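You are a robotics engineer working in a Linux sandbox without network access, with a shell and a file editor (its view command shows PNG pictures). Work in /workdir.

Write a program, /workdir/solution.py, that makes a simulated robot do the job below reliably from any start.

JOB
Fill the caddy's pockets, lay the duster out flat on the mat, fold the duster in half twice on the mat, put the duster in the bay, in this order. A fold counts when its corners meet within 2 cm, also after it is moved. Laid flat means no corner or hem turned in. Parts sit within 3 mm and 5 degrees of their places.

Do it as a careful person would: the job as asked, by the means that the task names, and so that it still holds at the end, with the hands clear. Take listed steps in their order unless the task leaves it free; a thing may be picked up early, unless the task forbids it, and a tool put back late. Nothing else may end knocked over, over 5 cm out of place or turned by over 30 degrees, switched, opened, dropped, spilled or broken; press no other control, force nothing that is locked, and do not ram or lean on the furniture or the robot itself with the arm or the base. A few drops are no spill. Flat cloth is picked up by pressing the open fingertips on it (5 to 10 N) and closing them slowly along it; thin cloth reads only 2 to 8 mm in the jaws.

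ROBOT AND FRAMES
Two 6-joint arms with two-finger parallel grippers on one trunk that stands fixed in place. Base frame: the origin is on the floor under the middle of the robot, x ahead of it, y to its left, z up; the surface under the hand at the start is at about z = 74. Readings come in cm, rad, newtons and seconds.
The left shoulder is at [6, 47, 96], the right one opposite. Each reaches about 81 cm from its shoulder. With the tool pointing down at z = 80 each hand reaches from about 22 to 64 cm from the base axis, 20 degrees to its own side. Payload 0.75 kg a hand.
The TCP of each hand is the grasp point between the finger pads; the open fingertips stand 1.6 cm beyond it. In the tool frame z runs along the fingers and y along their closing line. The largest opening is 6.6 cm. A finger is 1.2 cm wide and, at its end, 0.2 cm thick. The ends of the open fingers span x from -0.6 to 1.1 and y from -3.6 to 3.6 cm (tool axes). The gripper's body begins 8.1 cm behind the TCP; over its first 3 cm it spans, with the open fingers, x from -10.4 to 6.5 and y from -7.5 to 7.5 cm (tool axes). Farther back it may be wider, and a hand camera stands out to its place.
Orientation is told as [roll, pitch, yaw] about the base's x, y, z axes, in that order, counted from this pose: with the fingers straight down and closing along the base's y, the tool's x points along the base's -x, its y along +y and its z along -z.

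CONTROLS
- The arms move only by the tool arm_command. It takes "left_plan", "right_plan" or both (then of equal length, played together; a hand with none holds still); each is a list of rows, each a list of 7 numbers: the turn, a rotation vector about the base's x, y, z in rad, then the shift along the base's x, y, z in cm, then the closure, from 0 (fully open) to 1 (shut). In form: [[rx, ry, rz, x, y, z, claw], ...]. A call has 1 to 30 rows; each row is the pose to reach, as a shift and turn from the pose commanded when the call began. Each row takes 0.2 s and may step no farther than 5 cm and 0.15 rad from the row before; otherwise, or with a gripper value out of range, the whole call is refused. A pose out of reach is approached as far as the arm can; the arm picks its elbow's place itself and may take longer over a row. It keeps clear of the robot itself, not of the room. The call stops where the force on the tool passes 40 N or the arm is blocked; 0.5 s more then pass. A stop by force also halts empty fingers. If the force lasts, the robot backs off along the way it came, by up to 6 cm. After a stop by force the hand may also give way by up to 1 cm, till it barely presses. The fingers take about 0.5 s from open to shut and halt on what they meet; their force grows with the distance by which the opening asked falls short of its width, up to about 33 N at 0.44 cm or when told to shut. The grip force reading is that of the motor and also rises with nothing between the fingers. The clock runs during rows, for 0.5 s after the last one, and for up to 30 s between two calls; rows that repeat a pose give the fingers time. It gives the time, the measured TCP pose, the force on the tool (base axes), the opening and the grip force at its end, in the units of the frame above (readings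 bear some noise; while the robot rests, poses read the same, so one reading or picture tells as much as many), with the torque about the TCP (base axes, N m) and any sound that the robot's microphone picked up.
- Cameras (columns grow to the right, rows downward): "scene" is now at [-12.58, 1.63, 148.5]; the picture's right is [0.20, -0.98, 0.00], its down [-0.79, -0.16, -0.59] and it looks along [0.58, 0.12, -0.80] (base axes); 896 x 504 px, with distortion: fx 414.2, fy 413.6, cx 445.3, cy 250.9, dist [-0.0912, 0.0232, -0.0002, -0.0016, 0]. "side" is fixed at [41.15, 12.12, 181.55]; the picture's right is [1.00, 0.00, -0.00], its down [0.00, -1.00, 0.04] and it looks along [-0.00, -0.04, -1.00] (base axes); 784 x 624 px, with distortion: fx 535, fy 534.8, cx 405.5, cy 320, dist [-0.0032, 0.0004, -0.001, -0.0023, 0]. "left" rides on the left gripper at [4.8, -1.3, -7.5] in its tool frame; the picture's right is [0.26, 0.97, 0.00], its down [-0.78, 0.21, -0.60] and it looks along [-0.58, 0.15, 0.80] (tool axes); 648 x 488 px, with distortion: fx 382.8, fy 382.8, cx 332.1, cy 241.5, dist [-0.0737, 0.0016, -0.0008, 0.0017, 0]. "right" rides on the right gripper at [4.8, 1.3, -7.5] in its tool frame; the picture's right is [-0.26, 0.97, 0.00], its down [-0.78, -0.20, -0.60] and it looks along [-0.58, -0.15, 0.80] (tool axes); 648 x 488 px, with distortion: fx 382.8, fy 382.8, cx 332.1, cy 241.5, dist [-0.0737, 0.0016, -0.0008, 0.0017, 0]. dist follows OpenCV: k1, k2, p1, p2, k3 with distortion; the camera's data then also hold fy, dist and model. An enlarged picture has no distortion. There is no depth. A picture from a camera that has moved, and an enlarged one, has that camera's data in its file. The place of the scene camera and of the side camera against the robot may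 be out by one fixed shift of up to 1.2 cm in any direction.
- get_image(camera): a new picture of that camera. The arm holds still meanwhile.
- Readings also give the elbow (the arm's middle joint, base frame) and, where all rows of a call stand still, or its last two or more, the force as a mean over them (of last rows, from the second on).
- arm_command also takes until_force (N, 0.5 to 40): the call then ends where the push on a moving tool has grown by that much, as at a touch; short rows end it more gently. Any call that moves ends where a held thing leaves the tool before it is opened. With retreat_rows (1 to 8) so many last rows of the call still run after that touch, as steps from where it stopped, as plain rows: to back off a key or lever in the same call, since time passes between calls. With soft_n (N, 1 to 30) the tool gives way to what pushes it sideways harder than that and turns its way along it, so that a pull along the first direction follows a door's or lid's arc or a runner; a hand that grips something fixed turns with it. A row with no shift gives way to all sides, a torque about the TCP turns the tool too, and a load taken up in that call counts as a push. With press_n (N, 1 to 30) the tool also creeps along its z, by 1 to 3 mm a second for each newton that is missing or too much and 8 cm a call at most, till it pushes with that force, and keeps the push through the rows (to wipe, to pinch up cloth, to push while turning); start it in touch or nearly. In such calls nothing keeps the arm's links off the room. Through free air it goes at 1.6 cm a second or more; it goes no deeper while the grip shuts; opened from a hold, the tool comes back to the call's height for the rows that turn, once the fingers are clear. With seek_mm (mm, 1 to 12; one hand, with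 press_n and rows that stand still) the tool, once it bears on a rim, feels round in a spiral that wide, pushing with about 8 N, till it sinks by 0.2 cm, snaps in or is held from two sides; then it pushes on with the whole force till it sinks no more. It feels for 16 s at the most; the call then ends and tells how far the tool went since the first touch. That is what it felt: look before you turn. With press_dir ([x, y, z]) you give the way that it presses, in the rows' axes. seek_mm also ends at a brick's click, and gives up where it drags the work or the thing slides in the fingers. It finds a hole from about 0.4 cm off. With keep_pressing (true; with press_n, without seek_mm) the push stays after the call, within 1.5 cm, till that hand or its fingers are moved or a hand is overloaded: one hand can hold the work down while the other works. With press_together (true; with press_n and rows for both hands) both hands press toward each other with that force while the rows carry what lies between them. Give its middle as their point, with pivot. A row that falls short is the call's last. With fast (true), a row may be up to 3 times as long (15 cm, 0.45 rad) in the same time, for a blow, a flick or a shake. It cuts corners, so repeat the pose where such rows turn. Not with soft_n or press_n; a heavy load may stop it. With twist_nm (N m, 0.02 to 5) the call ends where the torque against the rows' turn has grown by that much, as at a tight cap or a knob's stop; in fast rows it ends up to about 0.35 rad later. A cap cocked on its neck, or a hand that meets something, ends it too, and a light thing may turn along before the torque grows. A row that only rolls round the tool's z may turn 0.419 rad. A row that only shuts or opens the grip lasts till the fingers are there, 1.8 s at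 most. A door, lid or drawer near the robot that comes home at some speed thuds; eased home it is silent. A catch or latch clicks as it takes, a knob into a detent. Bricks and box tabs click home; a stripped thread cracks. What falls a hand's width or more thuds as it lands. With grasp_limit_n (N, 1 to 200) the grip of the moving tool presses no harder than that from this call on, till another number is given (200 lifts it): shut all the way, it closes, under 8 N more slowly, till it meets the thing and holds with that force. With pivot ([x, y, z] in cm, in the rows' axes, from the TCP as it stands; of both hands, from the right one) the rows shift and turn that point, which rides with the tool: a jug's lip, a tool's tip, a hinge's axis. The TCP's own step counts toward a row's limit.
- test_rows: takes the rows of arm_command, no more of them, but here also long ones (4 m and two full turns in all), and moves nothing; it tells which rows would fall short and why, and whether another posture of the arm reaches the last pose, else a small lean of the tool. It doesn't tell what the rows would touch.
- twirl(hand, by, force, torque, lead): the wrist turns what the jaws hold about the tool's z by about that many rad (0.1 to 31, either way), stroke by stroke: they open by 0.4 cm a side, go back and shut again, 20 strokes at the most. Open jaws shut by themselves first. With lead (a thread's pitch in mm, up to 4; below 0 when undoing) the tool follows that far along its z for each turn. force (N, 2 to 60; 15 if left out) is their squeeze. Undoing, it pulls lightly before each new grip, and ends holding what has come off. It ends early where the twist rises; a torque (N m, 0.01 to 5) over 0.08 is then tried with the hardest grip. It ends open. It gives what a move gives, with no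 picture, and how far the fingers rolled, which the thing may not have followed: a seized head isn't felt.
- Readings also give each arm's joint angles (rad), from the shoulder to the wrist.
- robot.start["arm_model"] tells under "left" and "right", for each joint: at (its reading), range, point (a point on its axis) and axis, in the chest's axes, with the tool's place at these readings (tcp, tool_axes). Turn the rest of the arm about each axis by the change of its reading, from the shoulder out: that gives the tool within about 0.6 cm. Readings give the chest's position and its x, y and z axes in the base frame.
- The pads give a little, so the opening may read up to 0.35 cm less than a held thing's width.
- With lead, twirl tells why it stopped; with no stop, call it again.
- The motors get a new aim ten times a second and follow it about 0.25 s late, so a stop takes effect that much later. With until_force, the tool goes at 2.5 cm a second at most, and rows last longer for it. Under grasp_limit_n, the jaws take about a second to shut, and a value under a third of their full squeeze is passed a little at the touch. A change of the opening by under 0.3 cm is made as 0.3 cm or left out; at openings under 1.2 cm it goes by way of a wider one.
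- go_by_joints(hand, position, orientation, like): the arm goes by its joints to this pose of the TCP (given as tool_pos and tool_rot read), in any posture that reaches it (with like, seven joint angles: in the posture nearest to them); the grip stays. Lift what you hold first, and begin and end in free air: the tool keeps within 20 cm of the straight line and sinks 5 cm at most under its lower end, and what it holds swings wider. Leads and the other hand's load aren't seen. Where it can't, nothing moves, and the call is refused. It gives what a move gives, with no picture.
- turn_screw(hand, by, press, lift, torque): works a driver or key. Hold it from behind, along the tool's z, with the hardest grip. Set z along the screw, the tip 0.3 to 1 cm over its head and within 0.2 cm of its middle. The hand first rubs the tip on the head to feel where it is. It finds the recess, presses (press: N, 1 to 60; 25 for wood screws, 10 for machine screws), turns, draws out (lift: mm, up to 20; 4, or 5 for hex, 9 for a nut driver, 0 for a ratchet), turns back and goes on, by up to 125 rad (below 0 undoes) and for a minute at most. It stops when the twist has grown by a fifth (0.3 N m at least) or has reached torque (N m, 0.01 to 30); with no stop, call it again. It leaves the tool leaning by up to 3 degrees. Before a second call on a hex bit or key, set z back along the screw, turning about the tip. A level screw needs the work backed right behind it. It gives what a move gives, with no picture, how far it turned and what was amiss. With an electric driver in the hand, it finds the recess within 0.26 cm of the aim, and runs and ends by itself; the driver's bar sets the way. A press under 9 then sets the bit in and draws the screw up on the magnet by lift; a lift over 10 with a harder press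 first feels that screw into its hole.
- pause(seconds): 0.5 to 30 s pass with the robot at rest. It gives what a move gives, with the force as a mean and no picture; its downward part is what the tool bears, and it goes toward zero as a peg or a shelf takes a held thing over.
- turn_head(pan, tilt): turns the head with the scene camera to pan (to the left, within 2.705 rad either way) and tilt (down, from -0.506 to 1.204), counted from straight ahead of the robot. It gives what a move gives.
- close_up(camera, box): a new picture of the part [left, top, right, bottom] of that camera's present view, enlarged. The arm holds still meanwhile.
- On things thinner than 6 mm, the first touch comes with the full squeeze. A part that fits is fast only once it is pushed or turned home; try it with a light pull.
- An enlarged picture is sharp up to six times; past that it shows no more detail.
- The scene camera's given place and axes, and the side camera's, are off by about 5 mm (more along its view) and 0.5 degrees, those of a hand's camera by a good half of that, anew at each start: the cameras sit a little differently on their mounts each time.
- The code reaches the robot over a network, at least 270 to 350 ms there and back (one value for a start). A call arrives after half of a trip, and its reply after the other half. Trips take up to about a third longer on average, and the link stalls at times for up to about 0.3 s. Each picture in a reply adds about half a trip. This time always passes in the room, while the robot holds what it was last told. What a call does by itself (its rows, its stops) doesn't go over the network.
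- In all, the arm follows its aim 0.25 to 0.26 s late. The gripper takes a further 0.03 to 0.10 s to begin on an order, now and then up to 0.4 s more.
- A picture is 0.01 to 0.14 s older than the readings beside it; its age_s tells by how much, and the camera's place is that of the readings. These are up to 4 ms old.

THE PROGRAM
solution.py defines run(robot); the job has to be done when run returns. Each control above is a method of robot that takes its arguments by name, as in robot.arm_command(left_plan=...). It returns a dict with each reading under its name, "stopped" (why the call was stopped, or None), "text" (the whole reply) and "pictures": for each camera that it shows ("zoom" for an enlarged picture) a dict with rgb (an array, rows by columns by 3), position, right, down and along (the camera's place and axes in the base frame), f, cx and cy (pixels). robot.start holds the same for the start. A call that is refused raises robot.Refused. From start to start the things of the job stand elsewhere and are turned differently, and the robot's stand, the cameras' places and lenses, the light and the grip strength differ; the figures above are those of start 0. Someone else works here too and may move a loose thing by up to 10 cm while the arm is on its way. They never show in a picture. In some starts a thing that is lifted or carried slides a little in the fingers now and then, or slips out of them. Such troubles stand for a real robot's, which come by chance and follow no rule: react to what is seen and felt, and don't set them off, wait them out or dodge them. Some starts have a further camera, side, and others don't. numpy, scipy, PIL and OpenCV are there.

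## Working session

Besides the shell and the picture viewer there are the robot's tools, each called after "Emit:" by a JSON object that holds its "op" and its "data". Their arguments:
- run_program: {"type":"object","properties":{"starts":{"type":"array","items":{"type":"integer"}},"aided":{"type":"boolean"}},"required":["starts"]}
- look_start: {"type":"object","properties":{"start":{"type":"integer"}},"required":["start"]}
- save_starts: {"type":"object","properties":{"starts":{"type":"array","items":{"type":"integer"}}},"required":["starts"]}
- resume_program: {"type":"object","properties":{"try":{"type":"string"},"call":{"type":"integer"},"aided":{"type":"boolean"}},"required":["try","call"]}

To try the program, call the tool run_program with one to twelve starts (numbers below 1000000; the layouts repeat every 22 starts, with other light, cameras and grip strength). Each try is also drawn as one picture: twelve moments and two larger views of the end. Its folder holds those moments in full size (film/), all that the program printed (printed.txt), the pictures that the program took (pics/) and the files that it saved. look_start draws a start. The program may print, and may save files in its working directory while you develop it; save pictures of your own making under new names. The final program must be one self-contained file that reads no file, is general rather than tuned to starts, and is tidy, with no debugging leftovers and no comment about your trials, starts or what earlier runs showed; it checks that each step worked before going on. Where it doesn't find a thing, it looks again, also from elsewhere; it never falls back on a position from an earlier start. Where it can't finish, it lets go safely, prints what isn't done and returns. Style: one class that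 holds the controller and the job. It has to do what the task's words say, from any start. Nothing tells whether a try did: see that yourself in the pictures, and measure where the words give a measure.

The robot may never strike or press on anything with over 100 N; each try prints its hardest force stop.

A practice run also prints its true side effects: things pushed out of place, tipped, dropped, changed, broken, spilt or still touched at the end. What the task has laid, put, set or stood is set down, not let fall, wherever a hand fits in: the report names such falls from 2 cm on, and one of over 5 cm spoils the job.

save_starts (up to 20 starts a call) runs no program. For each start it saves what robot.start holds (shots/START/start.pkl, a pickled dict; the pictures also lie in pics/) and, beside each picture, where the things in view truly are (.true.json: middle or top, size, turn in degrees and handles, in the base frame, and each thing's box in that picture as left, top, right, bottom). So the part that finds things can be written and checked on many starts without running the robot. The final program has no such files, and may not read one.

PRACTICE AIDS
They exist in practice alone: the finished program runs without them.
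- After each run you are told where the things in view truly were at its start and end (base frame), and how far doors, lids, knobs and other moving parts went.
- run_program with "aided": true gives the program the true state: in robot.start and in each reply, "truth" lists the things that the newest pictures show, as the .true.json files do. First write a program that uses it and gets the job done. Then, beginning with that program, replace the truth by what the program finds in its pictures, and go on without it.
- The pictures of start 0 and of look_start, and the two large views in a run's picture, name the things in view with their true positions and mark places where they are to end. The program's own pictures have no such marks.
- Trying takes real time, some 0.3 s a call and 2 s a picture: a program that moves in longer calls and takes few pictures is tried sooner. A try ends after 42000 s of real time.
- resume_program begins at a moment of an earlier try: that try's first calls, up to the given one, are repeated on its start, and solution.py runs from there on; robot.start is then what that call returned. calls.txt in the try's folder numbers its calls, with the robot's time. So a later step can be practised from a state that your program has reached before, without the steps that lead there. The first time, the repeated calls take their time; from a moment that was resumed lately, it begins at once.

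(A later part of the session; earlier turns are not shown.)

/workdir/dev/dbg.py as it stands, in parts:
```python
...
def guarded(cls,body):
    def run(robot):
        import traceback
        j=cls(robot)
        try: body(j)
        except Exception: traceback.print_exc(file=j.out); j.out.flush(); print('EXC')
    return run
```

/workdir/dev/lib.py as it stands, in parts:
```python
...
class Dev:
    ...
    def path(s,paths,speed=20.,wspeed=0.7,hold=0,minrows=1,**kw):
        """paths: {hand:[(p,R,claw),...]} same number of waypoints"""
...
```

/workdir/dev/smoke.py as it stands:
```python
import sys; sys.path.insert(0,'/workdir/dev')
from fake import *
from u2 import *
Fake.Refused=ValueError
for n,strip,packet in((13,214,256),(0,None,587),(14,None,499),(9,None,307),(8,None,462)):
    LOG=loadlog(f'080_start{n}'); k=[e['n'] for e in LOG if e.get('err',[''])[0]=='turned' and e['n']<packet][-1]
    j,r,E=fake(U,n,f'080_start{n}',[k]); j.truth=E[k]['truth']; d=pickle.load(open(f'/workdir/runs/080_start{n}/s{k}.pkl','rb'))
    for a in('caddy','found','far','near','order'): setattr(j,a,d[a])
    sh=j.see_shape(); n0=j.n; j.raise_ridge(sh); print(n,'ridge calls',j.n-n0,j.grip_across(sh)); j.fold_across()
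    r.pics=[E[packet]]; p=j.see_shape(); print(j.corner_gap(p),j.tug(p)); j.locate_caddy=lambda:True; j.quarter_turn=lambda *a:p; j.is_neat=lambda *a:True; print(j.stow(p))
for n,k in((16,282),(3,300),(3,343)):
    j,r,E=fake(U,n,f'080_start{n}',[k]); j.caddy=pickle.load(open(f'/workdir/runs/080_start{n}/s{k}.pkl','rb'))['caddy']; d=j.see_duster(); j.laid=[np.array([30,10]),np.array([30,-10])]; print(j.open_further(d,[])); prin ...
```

```bash
cd /workdir; cat src/d_ctrl.py src/b_cloth.py
```

```text
# ---------------------------------------------------------------- the job

class CaddyJob:
    """The controller of the two arms and the cameras, and the job that they do."""

    def __init__(self, robot):
        self.robot = robot
        self.state = robot.start
        chest = np.array(self.state["chest position"], float)
        self.arms = {hand: arm_shape(self.state["arm_model"][hand], chest, SIDE[hand]) for hand in SIDE}
        self.aim = {hand: self.reading(hand) for hand in SIDE}
        self.gap = {hand: self.state[hand + "_opening"] for hand in SIDE}
        self.posture = {hand: [float(angle) for angle in self.state[hand + "_joint angles"]] for hand in SIDE}
        self.frame = {name: view_of(picture) for name, picture in self.state["pictures"].items()}
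        self.scene_fix = (np.eye(3), np.zeros(3))
        self.shots = {hand: [] for hand in SIDE}
        self.mat = None
        self.caddy = None
        self.found = {}
        self.doubted = set()
        self.handled = Counter()
        self.failures = Counter()
        self.laid = None
        self.dice = np.random.default_rng(0)
        self.began = time.monotonic()

    # ------------------------------------------------------------ moving

    def call(self, control, **arguments):
        try:
            reply = getattr(self.robot, control)(**arguments)
        except self.robot.Refused as refusal:
            return {"stopped": "refused", "text": str(refusal)}
        if "left_tool_pos" in reply:
            self.state = reply
        return reply

    def note(self, text):
        print(text)

    def reading(self, hand):
        return (np.array(self.state[hand + "_tool_pos"], float),
                Rotation.from_euler("xyz", self.state[hand + "_tool_rot"]).as_matrix() @ DOWNWARD)

    def pose(self, hand):
        """Where the tool really is."""
        return true_pose(self.arms[hand], *self.reading(hand))

    def goal(self, hand):
        """Where the tool is told to be; it trails this by friction and load."""
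        return true_pose(self.arms[hand], *self.aim[hand])

    def opening(self, hand):
        return self.state[hand + "_opening"]

    def travel(self, paths, speed=18.0, rows=1, rest=0, **options):
        """Lead hands through waypoints (place, axes, gap); None keeps a value. True unless stopped."""
        route = [{hand: (*self.goal(hand), self.gap[hand]) for hand in paths}]
        for points in zip(*paths.values()):
            ends = {hand: [old if new is None else new for old, new in zip(route[-1][hand], (*point, None, None, None))]
                    for hand, point in zip(paths, points)}
            route += rows_between(self.arms, route[-1], ends, speed * ROW_TIME, 0.13, rows)
        plan, last = [], {hand: (*self.aim[hand], self.gap[hand]) for hand in paths}
        for row in route[1:]:
            ends = {hand: (*motor_pose(self.arms[hand], place, axes), gap) for hand, (place, axes, gap) in row.items()}
            plan += rows_between(self.arms, last, ends, 4.9, 0.146, 1)
            last = ends
        plan += plan[-1:] * rest
        return all(self.play(plan[first:first + 30], options) for first in range(0, len(plan), 30))

    def play(self, rows, options):
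        plans = {hand + "_plan": [] for hand in rows[0]}
        for row in rows:
            for hand, (place, axes, gap) in row.items():
                change = np.r_[turn_of(axes @ self.aim[hand][1].T), place - self.aim[hand][0]]
                plans[hand + "_plan"].append([*change.tolist(), float(np.clip(1 - gap / FULL_GAP, 0, 1))])
        reply = self.call("arm_command", **plans, **options)
        stopped = reply["stopped"] or "out of reach" in reply["text"]
        if stopped:
            self.call("pause", seconds=0.5)
        for hand, (place, axes, gap) in rows[-1].items():
            self.aim[hand] = self.reading(hand) if stopped else (place, axes)
            self.gap[hand] = gap
        return not stopped

    def move(self, hand, place=None, axes=None, gap=None, **options):
        return self.travel({hand: [(place, axes, gap)]}, **options)

    def shift(self, hand, offset, **options):
        return self.move(hand, self.goal(hand)[0] + offset, **options)

    def making_up(self, hand, pose):
        """The command for a pose, with what the tool now lacks of its command added."""
        now, goal = self.pose(hand), self.goal(hand)
        return goal[0] + pose[0] - now[0], pose[1] @ now[1].T @ goal[1]

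    def steer(self, hand, pose, **options):
        return self.move(hand, *self.making_up(hand, pose), rest=1, **options)

    def home(self, hand):
        return self.arms[hand].shoulder + [24.0, 6.0 * SIDE[hand], 6.0]

    def way_home(self, hand):
        place, axes = self.goal(hand)
        return [(np.r_[place[:2], max(place[2], TABLE + 15)], axes), (), (self.home(hand), tool_axes(0.0), FULL_GAP)]

    def park(self, *hands):
        """Take hands up and out of the scene camera's view of the table; by its joints, an arm that is stuck."""
        self.travel({hand: self.way_home(hand) for hand in hands}, speed=22, rest=1)
        for hand in hands:
            if norm(self.pose(hand)[0] - self.home(hand)) > 8:
                self.travel({hand: self.way_home(hand)}, speed=22, rest=1)
            if norm(self.pose(hand)[0] - self.home(hand)) > 8:
                self.call("go_by_joints", hand=hand, position=self.home(hand).tolist(), orientation=[0, 0, 0],
                          like=self.posture[hand])
            if norm(self.reading(hand)[0] - self.aim[hand][0]) > 1.2:
                self.call("pause", seconds=0.5)
                self.aim[hand] = self.reading(hand)

    # ------------------------------------------------------------ looking

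    def grab(self, camera, box=None):
        if box is None:
            self.frame[camera] = view_of(self.call("get_image", camera=camera)["pictures"][camera])
            return self.frame[camera]
        return view_of(self.call("close_up", camera=camera, box=box)["pictures"]["zoom"])

    def levelled(self, view):
        rotation, shift = self.scene_fix
        return posed(view, view.place + shift, rotation @ view.axes)

    def scene(self, points=None):
        """A picture of the scene camera: all of its view, or enlarged round these points."""
        if points is None:
            return self.levelled(self.grab("scene"))
        whole = self.levelled(self.frame["scene"])
        pixels = project(whole, points).reshape(-1, 2)
        size = np.array(whole.rgb.shape[1::-1])
        low = np.clip(pixels.min(0), 0, size - 40)
        high = np.clip(pixels.max(0), low + 39, size)
        return self.levelled(self.grab("scene", [int(value) for value in np.r_[low, high]]))

    def shoot(self, hand):
        return Bag(view=self.grab(hand), reading=self.reading(hand))

    def glance(self, hand):
        return hand_view(self.arms[hand], self.shoot(hand))

    # ------------------------------------------------------------ calibrating

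    def find_table(self):
        """Face the mat and level the scene camera on it."""
        for pan, tilt in ((-0.1, 0.9), (0.4, 0.8), (-0.6, 0.8), (0.0, 0.6)):
            self.call("turn_head", pan=pan, tilt=tilt)
            self.call("pause", seconds=0.5)
            self.mat = find_mat(self.scene())
            if self.mat is None:
                continue
            view = self.scene(at_height(square(self.mat.centre, 22), 0.0))
            found = align_to_mat(view, self.mat, at_height(self.mat.centre, 0.0), True)
            if found:
                self.scene_fix = (found[0].axes @ view.axes.T, found[0].place - view.place)
                return True
        return False

    def mat_viewpoints(self, hand, count):
        """Poses, as unlike one another as can be, from which the hand's camera sees the mat."""
        arm, rng, poses = self.arms[hand], np.random.default_rng(0), []
        for _ in range(4000):
            place = at_height(self.mat.centre + rng.uniform([-22, -40], [12, 40]), rng.uniform(17, 27))
            axes = tool_axes(heading(place - arm.shoulder) + rng.uniform(-1.3, 1.3), rng.uniform(-0.3, 0.7))
            sight = axes @ [-0.45, 0, 0.89]
            spot = place[:2] - sight[:2] * (place[2] - TABLE + 3) / sight[2]
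            if (np.abs(spot - self.mat.centre).max() < 14 and place[0] > 27 and place[1] * SIDE[hand] > -14
                    and reaches(arm, place, axes, 1.5)):
                poses.append((place, axes))
        angles = np.array([inverse(arm, *pose) for pose in poses]) * [2, 1, 1, 1, 1, 0.6]
        chosen = [int(norm(angles - np.median(angles, 0)).argmin())]
        while len(chosen) < count:
            chosen.append(int(norm(angles[:, None] - angles[chosen]).min(1).argmax()))
        order = chosen[:1]
        while len(order) < count:
            order.append(min(set(chosen) - set(order), key=lambda k: norm(angles[k] - angles[order[-1]])))
        return [poses[k] for k in order]

    def refit_arm(self, hand):
        """Find the joint offsets, base shift and camera mount that explain all pictures of the mat."""
        arm, shots = self.arms[hand], self.shots[hand]
        doubt = np.repeat([0.04, 0.04, 0.9, 0.3, 0.006], 3)

        def residuals(errors):
            parts = [errors / doubt]
            for shot in shots:
                view = hand_view(arm, shot, errors)
                parts += [turn_of(view.axes @ shot.true.axes.T) / 0.0015, (view.place - shot.true.place) / 0.06]
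            return np.concatenate(parts)

        fit = least_squares(residuals, arm.errors, loss="soft_l1", f_scale=2.0, x_scale=doubt)
        arm.errors = fit.x
        return float(np.median(np.abs(fit.fun[15:])))

    def calibrate(self, hand):
        arm = self.arms[hand]
        for place, axes in self.mat_viewpoints(hand, 8):
            self.move(hand, place, axes, FULL_GAP, speed=22, rest=3)
            shot = self.shoot(hand)
            found = align_to_mat(hand_view(arm, shot), self.mat, self.pose(hand)[0], len(self.shots[hand]) < 3)
            if found:
                shot.true = found[0]
                self.shots[hand].append(shot)
                spread = self.refit_arm(hand)
        return len(self.shots[hand]) >= 5 and spread < 1.5


# ---------------------------------------------------------------- the duster

CLOTH = 29.3
TIME_LIMIT = 36000.0
CORNER_GAP = 2.0
WIDE_GAP = 6.5
OUTLINE_STEP = 0.25
WAYS_TO_REACH = sorted(product(0.075 * np.arange(-3, 11), np.arange(0, 1.1, 0.06), (0, 0.1, 0.25)),
                       key=lambda way: np.dot(np.abs(way), [0.45, 1, 3]))
CORNER_WEIGHTS = [4.0, 0.8, -0.9, -3.0, -2.0, 1.9, -3.2]


def pressing(force):
    """The options of a move that bears down on the cloth with this force."""
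    return {"press_n": force, "press_dir": [0, 0, -1]}


def yellowness(view):
    red, green, blue = np.moveaxis(colours(view).smooth, -1, 0)
    return (np.minimum(red, green) - blue - 1.5 * np.maximum(0.68 * red - green, 0)) / (red + green + blue + 25)


def find_duster(view, region, height=0.2):
    """The largest yellow patch within these corners, as an even, counter-clockwise outline at this height."""
    score = yellowness(view)
    inside = np.zeros(score.shape, np.uint8)
    rim = np.linspace(region, np.roll(region, -1, 0), 12, axis=1).reshape(-1, 2)
    cv2.fillPoly(inside, [project(view, at_height(rim, 1.0)).astype(np.int32)], 1)
    labels, count = ndimage.label((score > 0.095) & (inside > 0))
    if not count:
        return None
    patch = labels == np.bincount(labels[labels > 0]).argmax()
    mask = ndimage.binary_dilation(patch, iterations=4) & (score > 0.45 * np.median(score[patch]))
    pixels = max(cv2.findContours(mask.astype(np.uint8), cv2.RETR_EXTERNAL, cv2.CHAIN_APPROX_NONE)[0], key=len)[:, 0]
    spots = ndimage.gaussian_filter1d(on_level(view, pixels, height)[:, :2], 1.5, axis=0, mode="wrap")
    area = cv2.contourArea(spots.astype(np.float32), True)
    if abs(area) < 60:
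        return None
    spots = np.vstack([spots, spots[:1]])[::int(np.sign(area))]
    run = np.r_[0, np.cumsum(norm(np.diff(spots, axis=0)))]
    outline = np.stack([np.interp(np.arange(0, run[-1], OUTLINE_STEP), run, row) for row in spots.T], -1)
    moments = cv2.moments(outline.astype(np.float32))
    return Bag(outline=outline, area=abs(area), view=view, whole=bool(in_picture(view, pixels).all()),
               shape=fit_shape(outline), centre=np.array([moments["m10"], moments["m01"]]) / moments["m00"])


def depth_in(outline, points):
    """How far plane points lie inside an outline; below zero outside."""
    flat = np.reshape(points, (-1, 2))
    distances = cdist(flat, outline)
    nearest = distances.argmin(1)
    inward = across(np.roll(outline, -2, 0) - np.roll(outline, 2, 0))[nearest]
    return (distances.min(1) * np.sign(np.sum((flat - outline[nearest]) * inward, -1))).reshape(np.shape(points)[:-1])


def bends(outline, reach):
    """How far the outline turns left at each point, between chords of this length."""
    steps = int(round(reach / OUTLINE_STEP))
    before, after = outline - np.roll(outline, steps, 0), np.roll(outline, -steps, 0) - outline
    return np.arctan2(np.sum(across(before) * after, -1), np.sum(before * after, -1))


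def bulge(outline, first, last):
    """How far the outline strays from its chord between two of its points."""
    run = np.roll(outline, -first, 0)[:(last - first) % len(outline) + 1]
    return float(np.abs((run - run[0]) @ across(unit(run[-1] - run[0]))).max())


def cloth_near(duster, spot, radius, step):
    """Pixels of the cloth round a spot, clear of its outline."""
    offsets = np.mgrid[-radius:radius:step, -radius:radius:step].reshape(2, -1).T
    points = spot + offsets[norm(offsets) < radius]
    depth = depth_in(duster.outline, points)
    return project(duster.view, at_height(points[depth >= min(0.35, depth.max())], 0.2))


def lightness(view):
    smooth = colours(view).smooth
    return cv2.GaussianBlur(np.log(smooth[..., 0] + smooth[..., 1] + 10), (0, 0), 0.6)


def outline_tips(duster, laid):
    """The points of the outline, each with the odds that it is one of the duster's own corners.

    A corner is crisp and evenly lit, and lies far from where the duster was last held. The end of
    a fold is blunt, has a grey sheen, or has an inner edge running into it.
    """
    outline, light = duster.outline, lightness(duster.view)
    slope, yellow = np.hypot(*np.gradient(light)), yellowness(duster.view)
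    whole = cloth_near(duster, duster.centre, 20, 0.7)
    plain_slope, plain_yellow = (np.median(sample(image, whole, 0)) for image in (slope, yellow))
    trailing = np.zeros(len(outline)) if laid is None else cdist(outline, np.linspace(*laid, 30)).min(1)
    fine, middle = bends(outline, 0.5), bends(outline, 2.0)
    sharp = bends(outline, 0.75) + middle
    tips = []
    for index in np.nonzero((sharp == ndimage.maximum_filter1d(sharp, 19, mode="wrap")) & (middle > 0.5))[0]:
        close, wide = (cloth_near(duster, outline[index], radius, 0.2) for radius in (2.0, 4.0))
        rough = np.ptp(np.percentile(sample(light, wide, 0), [3, 97]))
        signs = [min(fine[index], 1.3), min(middle[index], 1.6),
                 np.log(np.percentile(sample(slope, close, 0), 97) / plain_slope + 0.01),
                 1 - np.percentile(sample(yellow, close, 0), 5) / plain_yellow, rough,
                 trailing[index] / max(trailing.max(), 1), 1]
        tips.append(Bag(index=int(index), spot=outline[index], rough=rough, signs=signs,
                        odds=float(1 / (1 + np.exp(-np.dot(CORNER_WEIGHTS, signs))))))
    return tips


def pair_merit(duster, a, b):
    """What a pass from two tips is worth: most when they are the ends of one hem."""
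    length = norm(a.spot - b.spot)
    strays = min(bulge(duster.outline, a.index, b.index), bulge(duster.outline, b.index, a.index))
    hem = np.exp(-(strays / 2.0) ** 2) * min(length / 27, 1) ** 2 * (length < CLOTH + 2)
    both, neither = a.odds * b.odds, (1 - a.odds) * (1 - b.odds)
    return (both * (0.85 + 0.15 * hem if length < CLOTH + 2 else 0.55)
            + (1 - both - neither) * (0.3 + 0.4 * hem) + neither * 0.15)


def fit_rectangle(outline):
    """The rectangle that follows most of an outline."""
    centre, size, angle = cv2.minAreaRect(outline.astype(np.float32))
    yaw = wrap(np.radians(angle), np.pi / 2)
    size = size if abs(wrap(np.radians(angle), np.pi)) <= np.pi / 4 else size[::-1]
    a = least_squares(lambda a: (np.abs((outline - a[:2]) @ about_z(a[4])[:2, :2]) - a[2:4]).max(1),
                      np.r_[centre, np.array(size) / 2, yaw], loss="soft_l1", f_scale=0.15).x
    return Bag(centre=a[:2], size=2 * a[2:4], yaw=a[4])


def fit_side(outline, start, end):
    """The line, as a point and a direction, that the outline follows midway between these two points."""
    along = (outline - start) @ unit(end - start) / norm(end - start)
    aside = (outline - start) @ across(unit(end - start))
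    near = (np.abs(along - 0.5) < 0.34) & (np.abs(aside) < 4)
    if near.sum() >= 8:
        line = least_squares(lambda a: a[0] + a[1] * along[near] - aside[near], [0, 0], loss="soft_l1", f_scale=0.15).x
        start, end = np.array([start, end]) + np.cumsum(line)[:, None] * across(unit(end - start))
    return start, unit(end - start)


def fit_shape(outline):
    """The four straight sides of an outline. Corners run far left, near left, near right, far right."""
    shape = fit_rectangle(outline)
    shape.outline = outline
    box = square(shape.centre, shape.size / 2, shape.yaw)
    lines = [fit_side(outline, *ends) for ends in zip(box, np.roll(box, -1, 0))]
    shape.corners = np.array([a + u * np.linalg.lstsq(np.stack([u, -v], 1), b - a, rcond=None)[0][0]
                              for (a, u), (b, v) in zip(lines[-1:] + lines[:-1], lines)])
    sides = np.roll(shape.corners, -1, 0) - shape.corners
    shape.sides, shape.blunt = norm(sides), cdist(shape.corners, outline).min(1)
    shape.skew = float(np.abs(np.sum(unit(sides) * unit(np.roll(sides, 1, 0)), 1)).max())
    shape.stray = float(np.abs(np.min([(outline - a) @ across(u) for a, u in lines], 0)).max())
    return shape


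def has_shape(shape, depth, width, within):
    """Whether a shape is a whole rectangle of about this size along x and along y."""
    errors = np.r_[shape.sides - [depth, width, depth, width], shape.blunt, shape.stray, 7 * shape.skew]
    return bool(np.abs(errors).max() < within)


def is_flat(shape):
    return has_shape(shape, CLOTH, CLOTH, 1.15)


def is_strip(shape):
    """Whether a shape is that of the duster with its halves square on one another, the crease toward the robot."""
    depths, lengths = shape.sides[::2], shape.sides[1::2]
    return bool(np.abs(depths - 14.15).max() < 1.15 and np.ptp(depths) < 0.95 and np.abs(lengths - 29.6).max() < 0.8
                and shape.blunt.max() < 1.2 and shape.stray < 1.3 and shape.skew < 0.09)


def corner_gap(packet, loose, crease):
    """About how far the packet's four corners lie apart, told by how far any of them sticks out.

    They lie at the corner of its shape that is numbered loose; the side numbered crease is its last crease.
    """
    if packet is None or not has_shape(packet, CLOTH / 2 + 0.5, CLOTH / 2 + 0.5, 3.2):
        return np.inf
    ends, shut = packet.corners[crease:crease + 2], packet.corners[loose - 2]
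    points = (packet.outline - shut) @ np.array([across(unit(ends[1] - ends[0])), unit(ends.mean(0) - shut)]).T
    points = points[points.min(1) > 8]
    reach = points.max(0)
    return float(1.2 + 1.2 * np.maximum(reach - 14.5, 0).sum() + 0.5 * norm(points - reach).min())


def middle_line(shape):
    """For each hand, its end of the shape's middle line and the heading from there along it; and the way ahead."""
    ends = {LEFT: shape.corners[:2].mean(0), RIGHT: shape.corners[2:].mean(0)}
    line = heading(ends[LEFT] - ends[RIGHT])
    return ends, {LEFT: line - np.pi, RIGHT: line}, -across(toward(line))


def bisector(shape, corner):
    """The way from a corner into the shape."""
    return unit(unit(np.roll(shape.corners, -corner, 0)[[1, -1]] - shape.corners[corner]).sum(0))


def standing_corner(duster, shape):
    """Which corner of an otherwise open duster stands up, as its shaded face shows, or None."""
    if np.abs(shape.sides - CLOTH).max() > 1.6 or np.sort(shape.blunt)[1] > 1.15:
        return None
    light = lightness(duster.view)
    plain = np.median(sample(light, cloth_near(duster, duster.centre, 20, 0.7), 0))
    for corner in np.argsort(-shape.blunt):
        near = cloth_near(duster, shape.corners[corner] + (shape.blunt[corner] + 0.8) * bisector(shape, corner), 2.6, 0.15)
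        if 1.15 <= shape.blunt[corner] < 3.2 and np.percentile(sample(light, near, 0), 2) < plain - 0.08:
            return int(corner)
    return None
```

```bash
cd /workdir; cat > solution.py <<'E'
import sys; sys.path.insert(0,'/workdir/dev')
from u2 import *
run=guarded(U,main)
E
python3 dev/smoke.py 2>&1 | tail -5; sed -n 255,450p src/f_duster.py
```

```text
False
bend
False
turn
True
            axes = np.array([along, SIDE[hand] * across(along)])
            near = duster.outline[norm(duster.outline - shape.corners[corner]) < shape.blunt[corner] + 3]
            tips[hand] = Bag(spot=((near @ axes.T).min(0) + [3.3, 1.1]) @ axes, rough=0.0)
        return self.pinch_pair(duster, tips, within=0.4, room=0.3)

    def best_pair(self, duster, tips, whim):
        """The best two-handed pass that the arms can make, or None. With some whim it isn't always the same."""
        pairs = [(pair_merit(duster, a, b) + whim * self.dice.random(), a, b)
                 for a, b in permutations(tips, 2) if norm(a.spot - b.spot) > 14]
        best = None
        for merit, a, b in sorted(pairs, key=lambda pair: -pair[0])[:24]:
            hold = self.pinch_pair(duster, {LEFT: a, RIGHT: b}) if best is None or merit > best.merit else None
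            if hold:
                hold.merit = merit - 0.02 * sum(max(cost - 3.5, 0) for cost in hold.costs)
                hold.way = np.sign((duster.centre - a.spot) @ across(a.spot - b.spot))
                if best is None or hold.merit > best.merit:
                    best = hold
        return best

    def best_single(self, duster, tips):
        """The tip that is most likely a corner, as a hand and its pinch."""
        for tip in sorted(tips, key=lambda tip: -tip.odds - 0.02 * norm(tip.spot - duster.centre)):
            for hand in SIDE:
                grip = self.pinch_near(hand, duster, tip, heading(tip.spot - self.arms[hand].shoulder[:2]))
                if grip:
                    return hand, grip.pose
        return None

    def apart(self, hold, lines, roll=0.0):
        """Waypoints for both hands at the ends of level lines (centre, height, and heading if not along y)."""
        paths, lean = {hand: [] for hand in SIDE}, float(np.interp(hold.width, [12, 22], [0.75, 0.3]))
        for (centre, height, *line), hand in product(lines, SIDE):
            line = line[0] if line else np.pi / 2
            axes = tool_axes(line - np.pi * (hand == LEFT), lean) if hold.facing else tool_axes(line - np.pi / 2)
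            paths[hand].append((centre + SIDE[hand] * hold.width / 2 * toward(line), height, about_y(-roll) @ axes))
        return paths

    def hand_span(self):
        return float(norm(self.tip(LEFT) - self.tip(RIGHT)))

    def hang_between(self, hold, centre, height, **options):
        """Lift what both hands hold, and swing it square to the robot."""
        left, right = self.tip(LEFT)[:2], self.tip(RIGHT)[:2]
        start, twist = (left + right) / 2, wrap(heading(left - right) - np.pi / 2)
        hold.width = self.hand_span() + 0.8
        self.carry(self.apart(hold, [(start + part ** 2 * (centre - start), part * height, np.pi / 2 + twist * (1 - part ** 2))
                                     for part in np.linspace(0.25, 1, 4)]), **options)

    def pull_taut(self, hold, centre, height):
        """Draw the hands apart till the cloth holds them back."""
        while hold.width < 42 and hold.width - self.hand_span() < 1.7 and all(map(self.holds_cloth, SIDE)):
            hold.width += 2.0
            self.carry(self.apart(hold, [(centre, height)]), rest=1)
        hold.width = self.hand_span() + 0.8

    def spread(self, duster, hold, way, on_mat):
        """Hang the duster between both hands and lay it down, moving this way along x."""
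        if not self.pinch(hold.poses, 4.5 if hold.facing else 4.3, duster.centre):
            self.put_back(*SIDE)
            return
        way = np.array([way, 0])
        self.hang_between(hold, self.work_centre(False) - 8 * way, 30.0)
        self.pull_taut(hold, self.work_centre(False) - 8 * way, 30.0)
        end = self.work_centre(on_mat) + (CLOTH / 2 - (6.0 if hold.facing else 1.8)) * way
        end[1] = max(end[1], self.mat.centre[1] - 25 + hold.width / 2)
        self.laid = [end + [0, side * hold.width / 2] for side in (1, -1)]
        self.carry(self.apart(hold, [(end - 31 * way, 28.0)]), rest=3)
        self.lay_down(self.apart(hold, [(end - 17 * way, 15.0), (end - 4.5 * way, 4.2)]))
        hold.width -= 0.0 if hold.facing else min(2.4, hold.width - 17.5)
        self.lay_down(self.apart(hold, [(end, 1.0)]))
        if hold.facing:
            self.smooth_out({hand: 2.6 * way for hand in SIDE})
        else:
            self.smooth_out({hand: 0.8 * way + [0, 2 * SIDE[hand]] for hand in SIDE}, 1.5)

    def trail(self, duster, hand, pose):
        """Hang the duster from one pinch, so that it untwists, and trail it across the bench."""
        if not self.pinch({hand: pose}, inward=duster.centre):
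            self.park(hand)
            return
        start, end = self.work_centre(False) + {LEFT: [[1, -16], [-6, 22]], RIGHT: [[11, 14], [-10, -12]]}[hand]
        axes = tool_axes(heading(start - self.arms[hand].shoulder[:2]))
        self.carry({hand: [(self.tip(hand), 15.0, pose[1]), ((self.tip(hand)[:2] + start) / 2, 36.0, axes),
                           (start, 36.0, axes)]}, speed=16)
        self.lay_down({hand: [(start + part * (end - start), height, axes)
                              for part, height in ((0.5, 19.0), (0.9, 4.5), (1.0, 1.5))]})
        self.smooth_out({hand: 1.5 * unit(end - start)})
        self.laid = [end, end]

    def bend_back(self, shape, corner):
        """Grip a corner that stands up by its faces and bend it the other way, so that it stays flat."""
        inward, options = bisector(shape, corner), []
        spot = shape.corners[corner] + 1.9 * inward
        for hand, side in product(SIDE, (1, -1)):
            yaw, shoulder = heading(side * across(inward)), self.arms[hand].shoulder[:2]
            pose, twist = self.stance(hand, at_height(spot, 0.45), yaw, gap=5.0), abs(wrap(yaw - heading(spot - shoulder)))
            if pose and twist < 2.2:
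                options.append((twist + 3 * abs(pose[1][2, 0]) + 0.05 * norm(spot + 12 * inward - shoulder), hand, pose))
        if not options:
            return False
        _, hand, pose = min(options, key=itemgetter(0))
        self.straddle({hand: pose})
        if not self.holds_cloth(hand):
            self.park(hand)
            return True
        for stroke in (((2, 6), (8, 6), (12, 2), (13, 0.7)), ((9, 5), (3, 4.5), (-0.5, 2), (-0.5, 0.8))):
            points = [(spot + reach * inward, height, pose[1]) for reach, height in stroke]
            self.carry({hand: points[:-1]}, speed=12)
            self.lay_down({hand: points[-1:]}, 6)
        self.let_go([hand], -1.5 * inward)
        return True

    def tug(self, shape):
        """Draw out a pleat that shortens one side of an otherwise open duster. False if there is none."""
        side = int(shape.sides.argmin())
        lack, ends = CLOTH - shape.sides[side], [side, (side + 1) % 4]
        if not 0.8 < lack < 5.5 or np.sort(shape.sides)[1] < CLOTH - 1.3 or shape.blunt.max() > 1.5:
            return False
        short, other = sorted(ends, key=lambda corner: norm(shape.corners[corner] - shape.corners[corner - 2]))
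        spot = shape.corners[short] + 2.8 * bisector(shape, short)
        shift = (lack + 0.3) * unit(shape.corners[short] - shape.corners[other])
        return self.draw_along(LEFT if spot[1] > 0 else RIGHT, spot, shift)

    def open_further(self, duster, passes):
        """One pass toward a flat duster, chosen by how it lies and by the passes before it. Its kind.

        A corner or hem that is tucked under stays so until the duster has been turned over.
        """
        shape, kinds = duster.shape, [kind for kind, _ in passes]
        corner = standing_corner(duster, shape)
        if corner is not None and "bend" not in kinds[-1:] and self.bend_back(shape, corner):
            return "bend"
        if "tug" not in kinds[-2:] and self.tug(shape):
            return "tug"
        circling = len(kinds) >= 9 and "rough" not in kinds[-9:]
        hold = None if circling or self.laid is None else self.hem_pinches(duster, shape)
        if hold:
            trailing = cdist(shape.corners, np.linspace(*self.laid, 20)).min(1) > 15
            spreads = [kind for kind in kinds if kind not in ("bend", "tug")]
            tucked = np.any(shape.blunt[trailing] > 1.15) and spreads[-1:] != ["turn"]
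            turning = tucked or spreads[-2:] == ["hem", "hem"]
            self.spread(duster, hold, 1 if turning else -1, not turning)
            return "turn" if turning else "hem"
        areas = [area for _, area in passes[-3:]]
        stuck = len(areas) == 3 and duster.area < min(areas[0] + 20, 0.7 * CLOTH ** 2) and "trail" not in kinds[-3:]
        tips = outline_tips(duster, self.laid)
        hold = None if stuck or self.laid is None else self.best_pair(duster, tips, 0.1 * min(kinds[-3:].count("rough"), 2))
        if hold:
            self.spread(duster, hold, hold.way, False)
            return "rough"
        single = self.best_single(duster, tips)
        if single:
            self.trail(duster, *single)
        return "trail"

    def draw_onto_mat(self, shape):
        """Draw the flat duster to its place by a spot near its leading hem, chosen so that it ends square."""
        rim = square([0, 0], CLOTH / 2 - 2.3)
        options = []
        for home in np.linspace(rim, np.roll(rim, -1, 0), 6, endpoint=False).reshape(-1, 2):
            arm = about_z(shape.yaw)[:2, :2] @ home
            shift = self.work_centre() + home - shape.centre - arm
            yaw = shape.yaw + across(arm) @ shift / (arm @ arm + 125 + norm(shift) * norm(arm) / 2)
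            options.append((10 * abs(yaw) - 3 * unit(arm) @ unit(shift), shape.centre + arm, shift))
        return any(self.draw_along(LEFT if spot[1] + shift[1] / 2 > 0 else RIGHT, spot, shift)
                   for _, spot, shift in sorted(options, key=itemgetter(0))[:6])

    def lay_flat(self):
        """Open the duster pass by pass till it lies flat on the mat. The pinches for its first fold, or None."""
        passes, draws = [], 0
        while self.time_spent() < 1:
            duster = self.see_duster()
            if duster is None:
                return None
            if is_flat(duster.shape):
                poses = self.first_fold_pinches(duster.shape)
                if poses:
                    return poses
                draws += 1
                if draws % 4 and self.draw_onto_mat(duster.shape):
                    continue
            passes.append((self.open_further(duster, passes), duster.area))
        return None

    def time_spent(self):
        return (time.monotonic() - self.began) / TIME_LIMIT

    # ------------------------------------------------------------ folding

    def is_on_mat(self, shape, over=0.5):
        return bool(np.abs((shape.corners - self.mat.centre) @ about_z(self.mat.yaw)[:2, :2]).max() < MAT_HALF + over)

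    def first_fold_pinches(self, shape):
        """Pinches at both ends of the flat duster's middle line, or None if it doesn't lie right."""
        if not self.is_on_mat(shape) or abs(shape.yaw) > 0.35:
            return None
```

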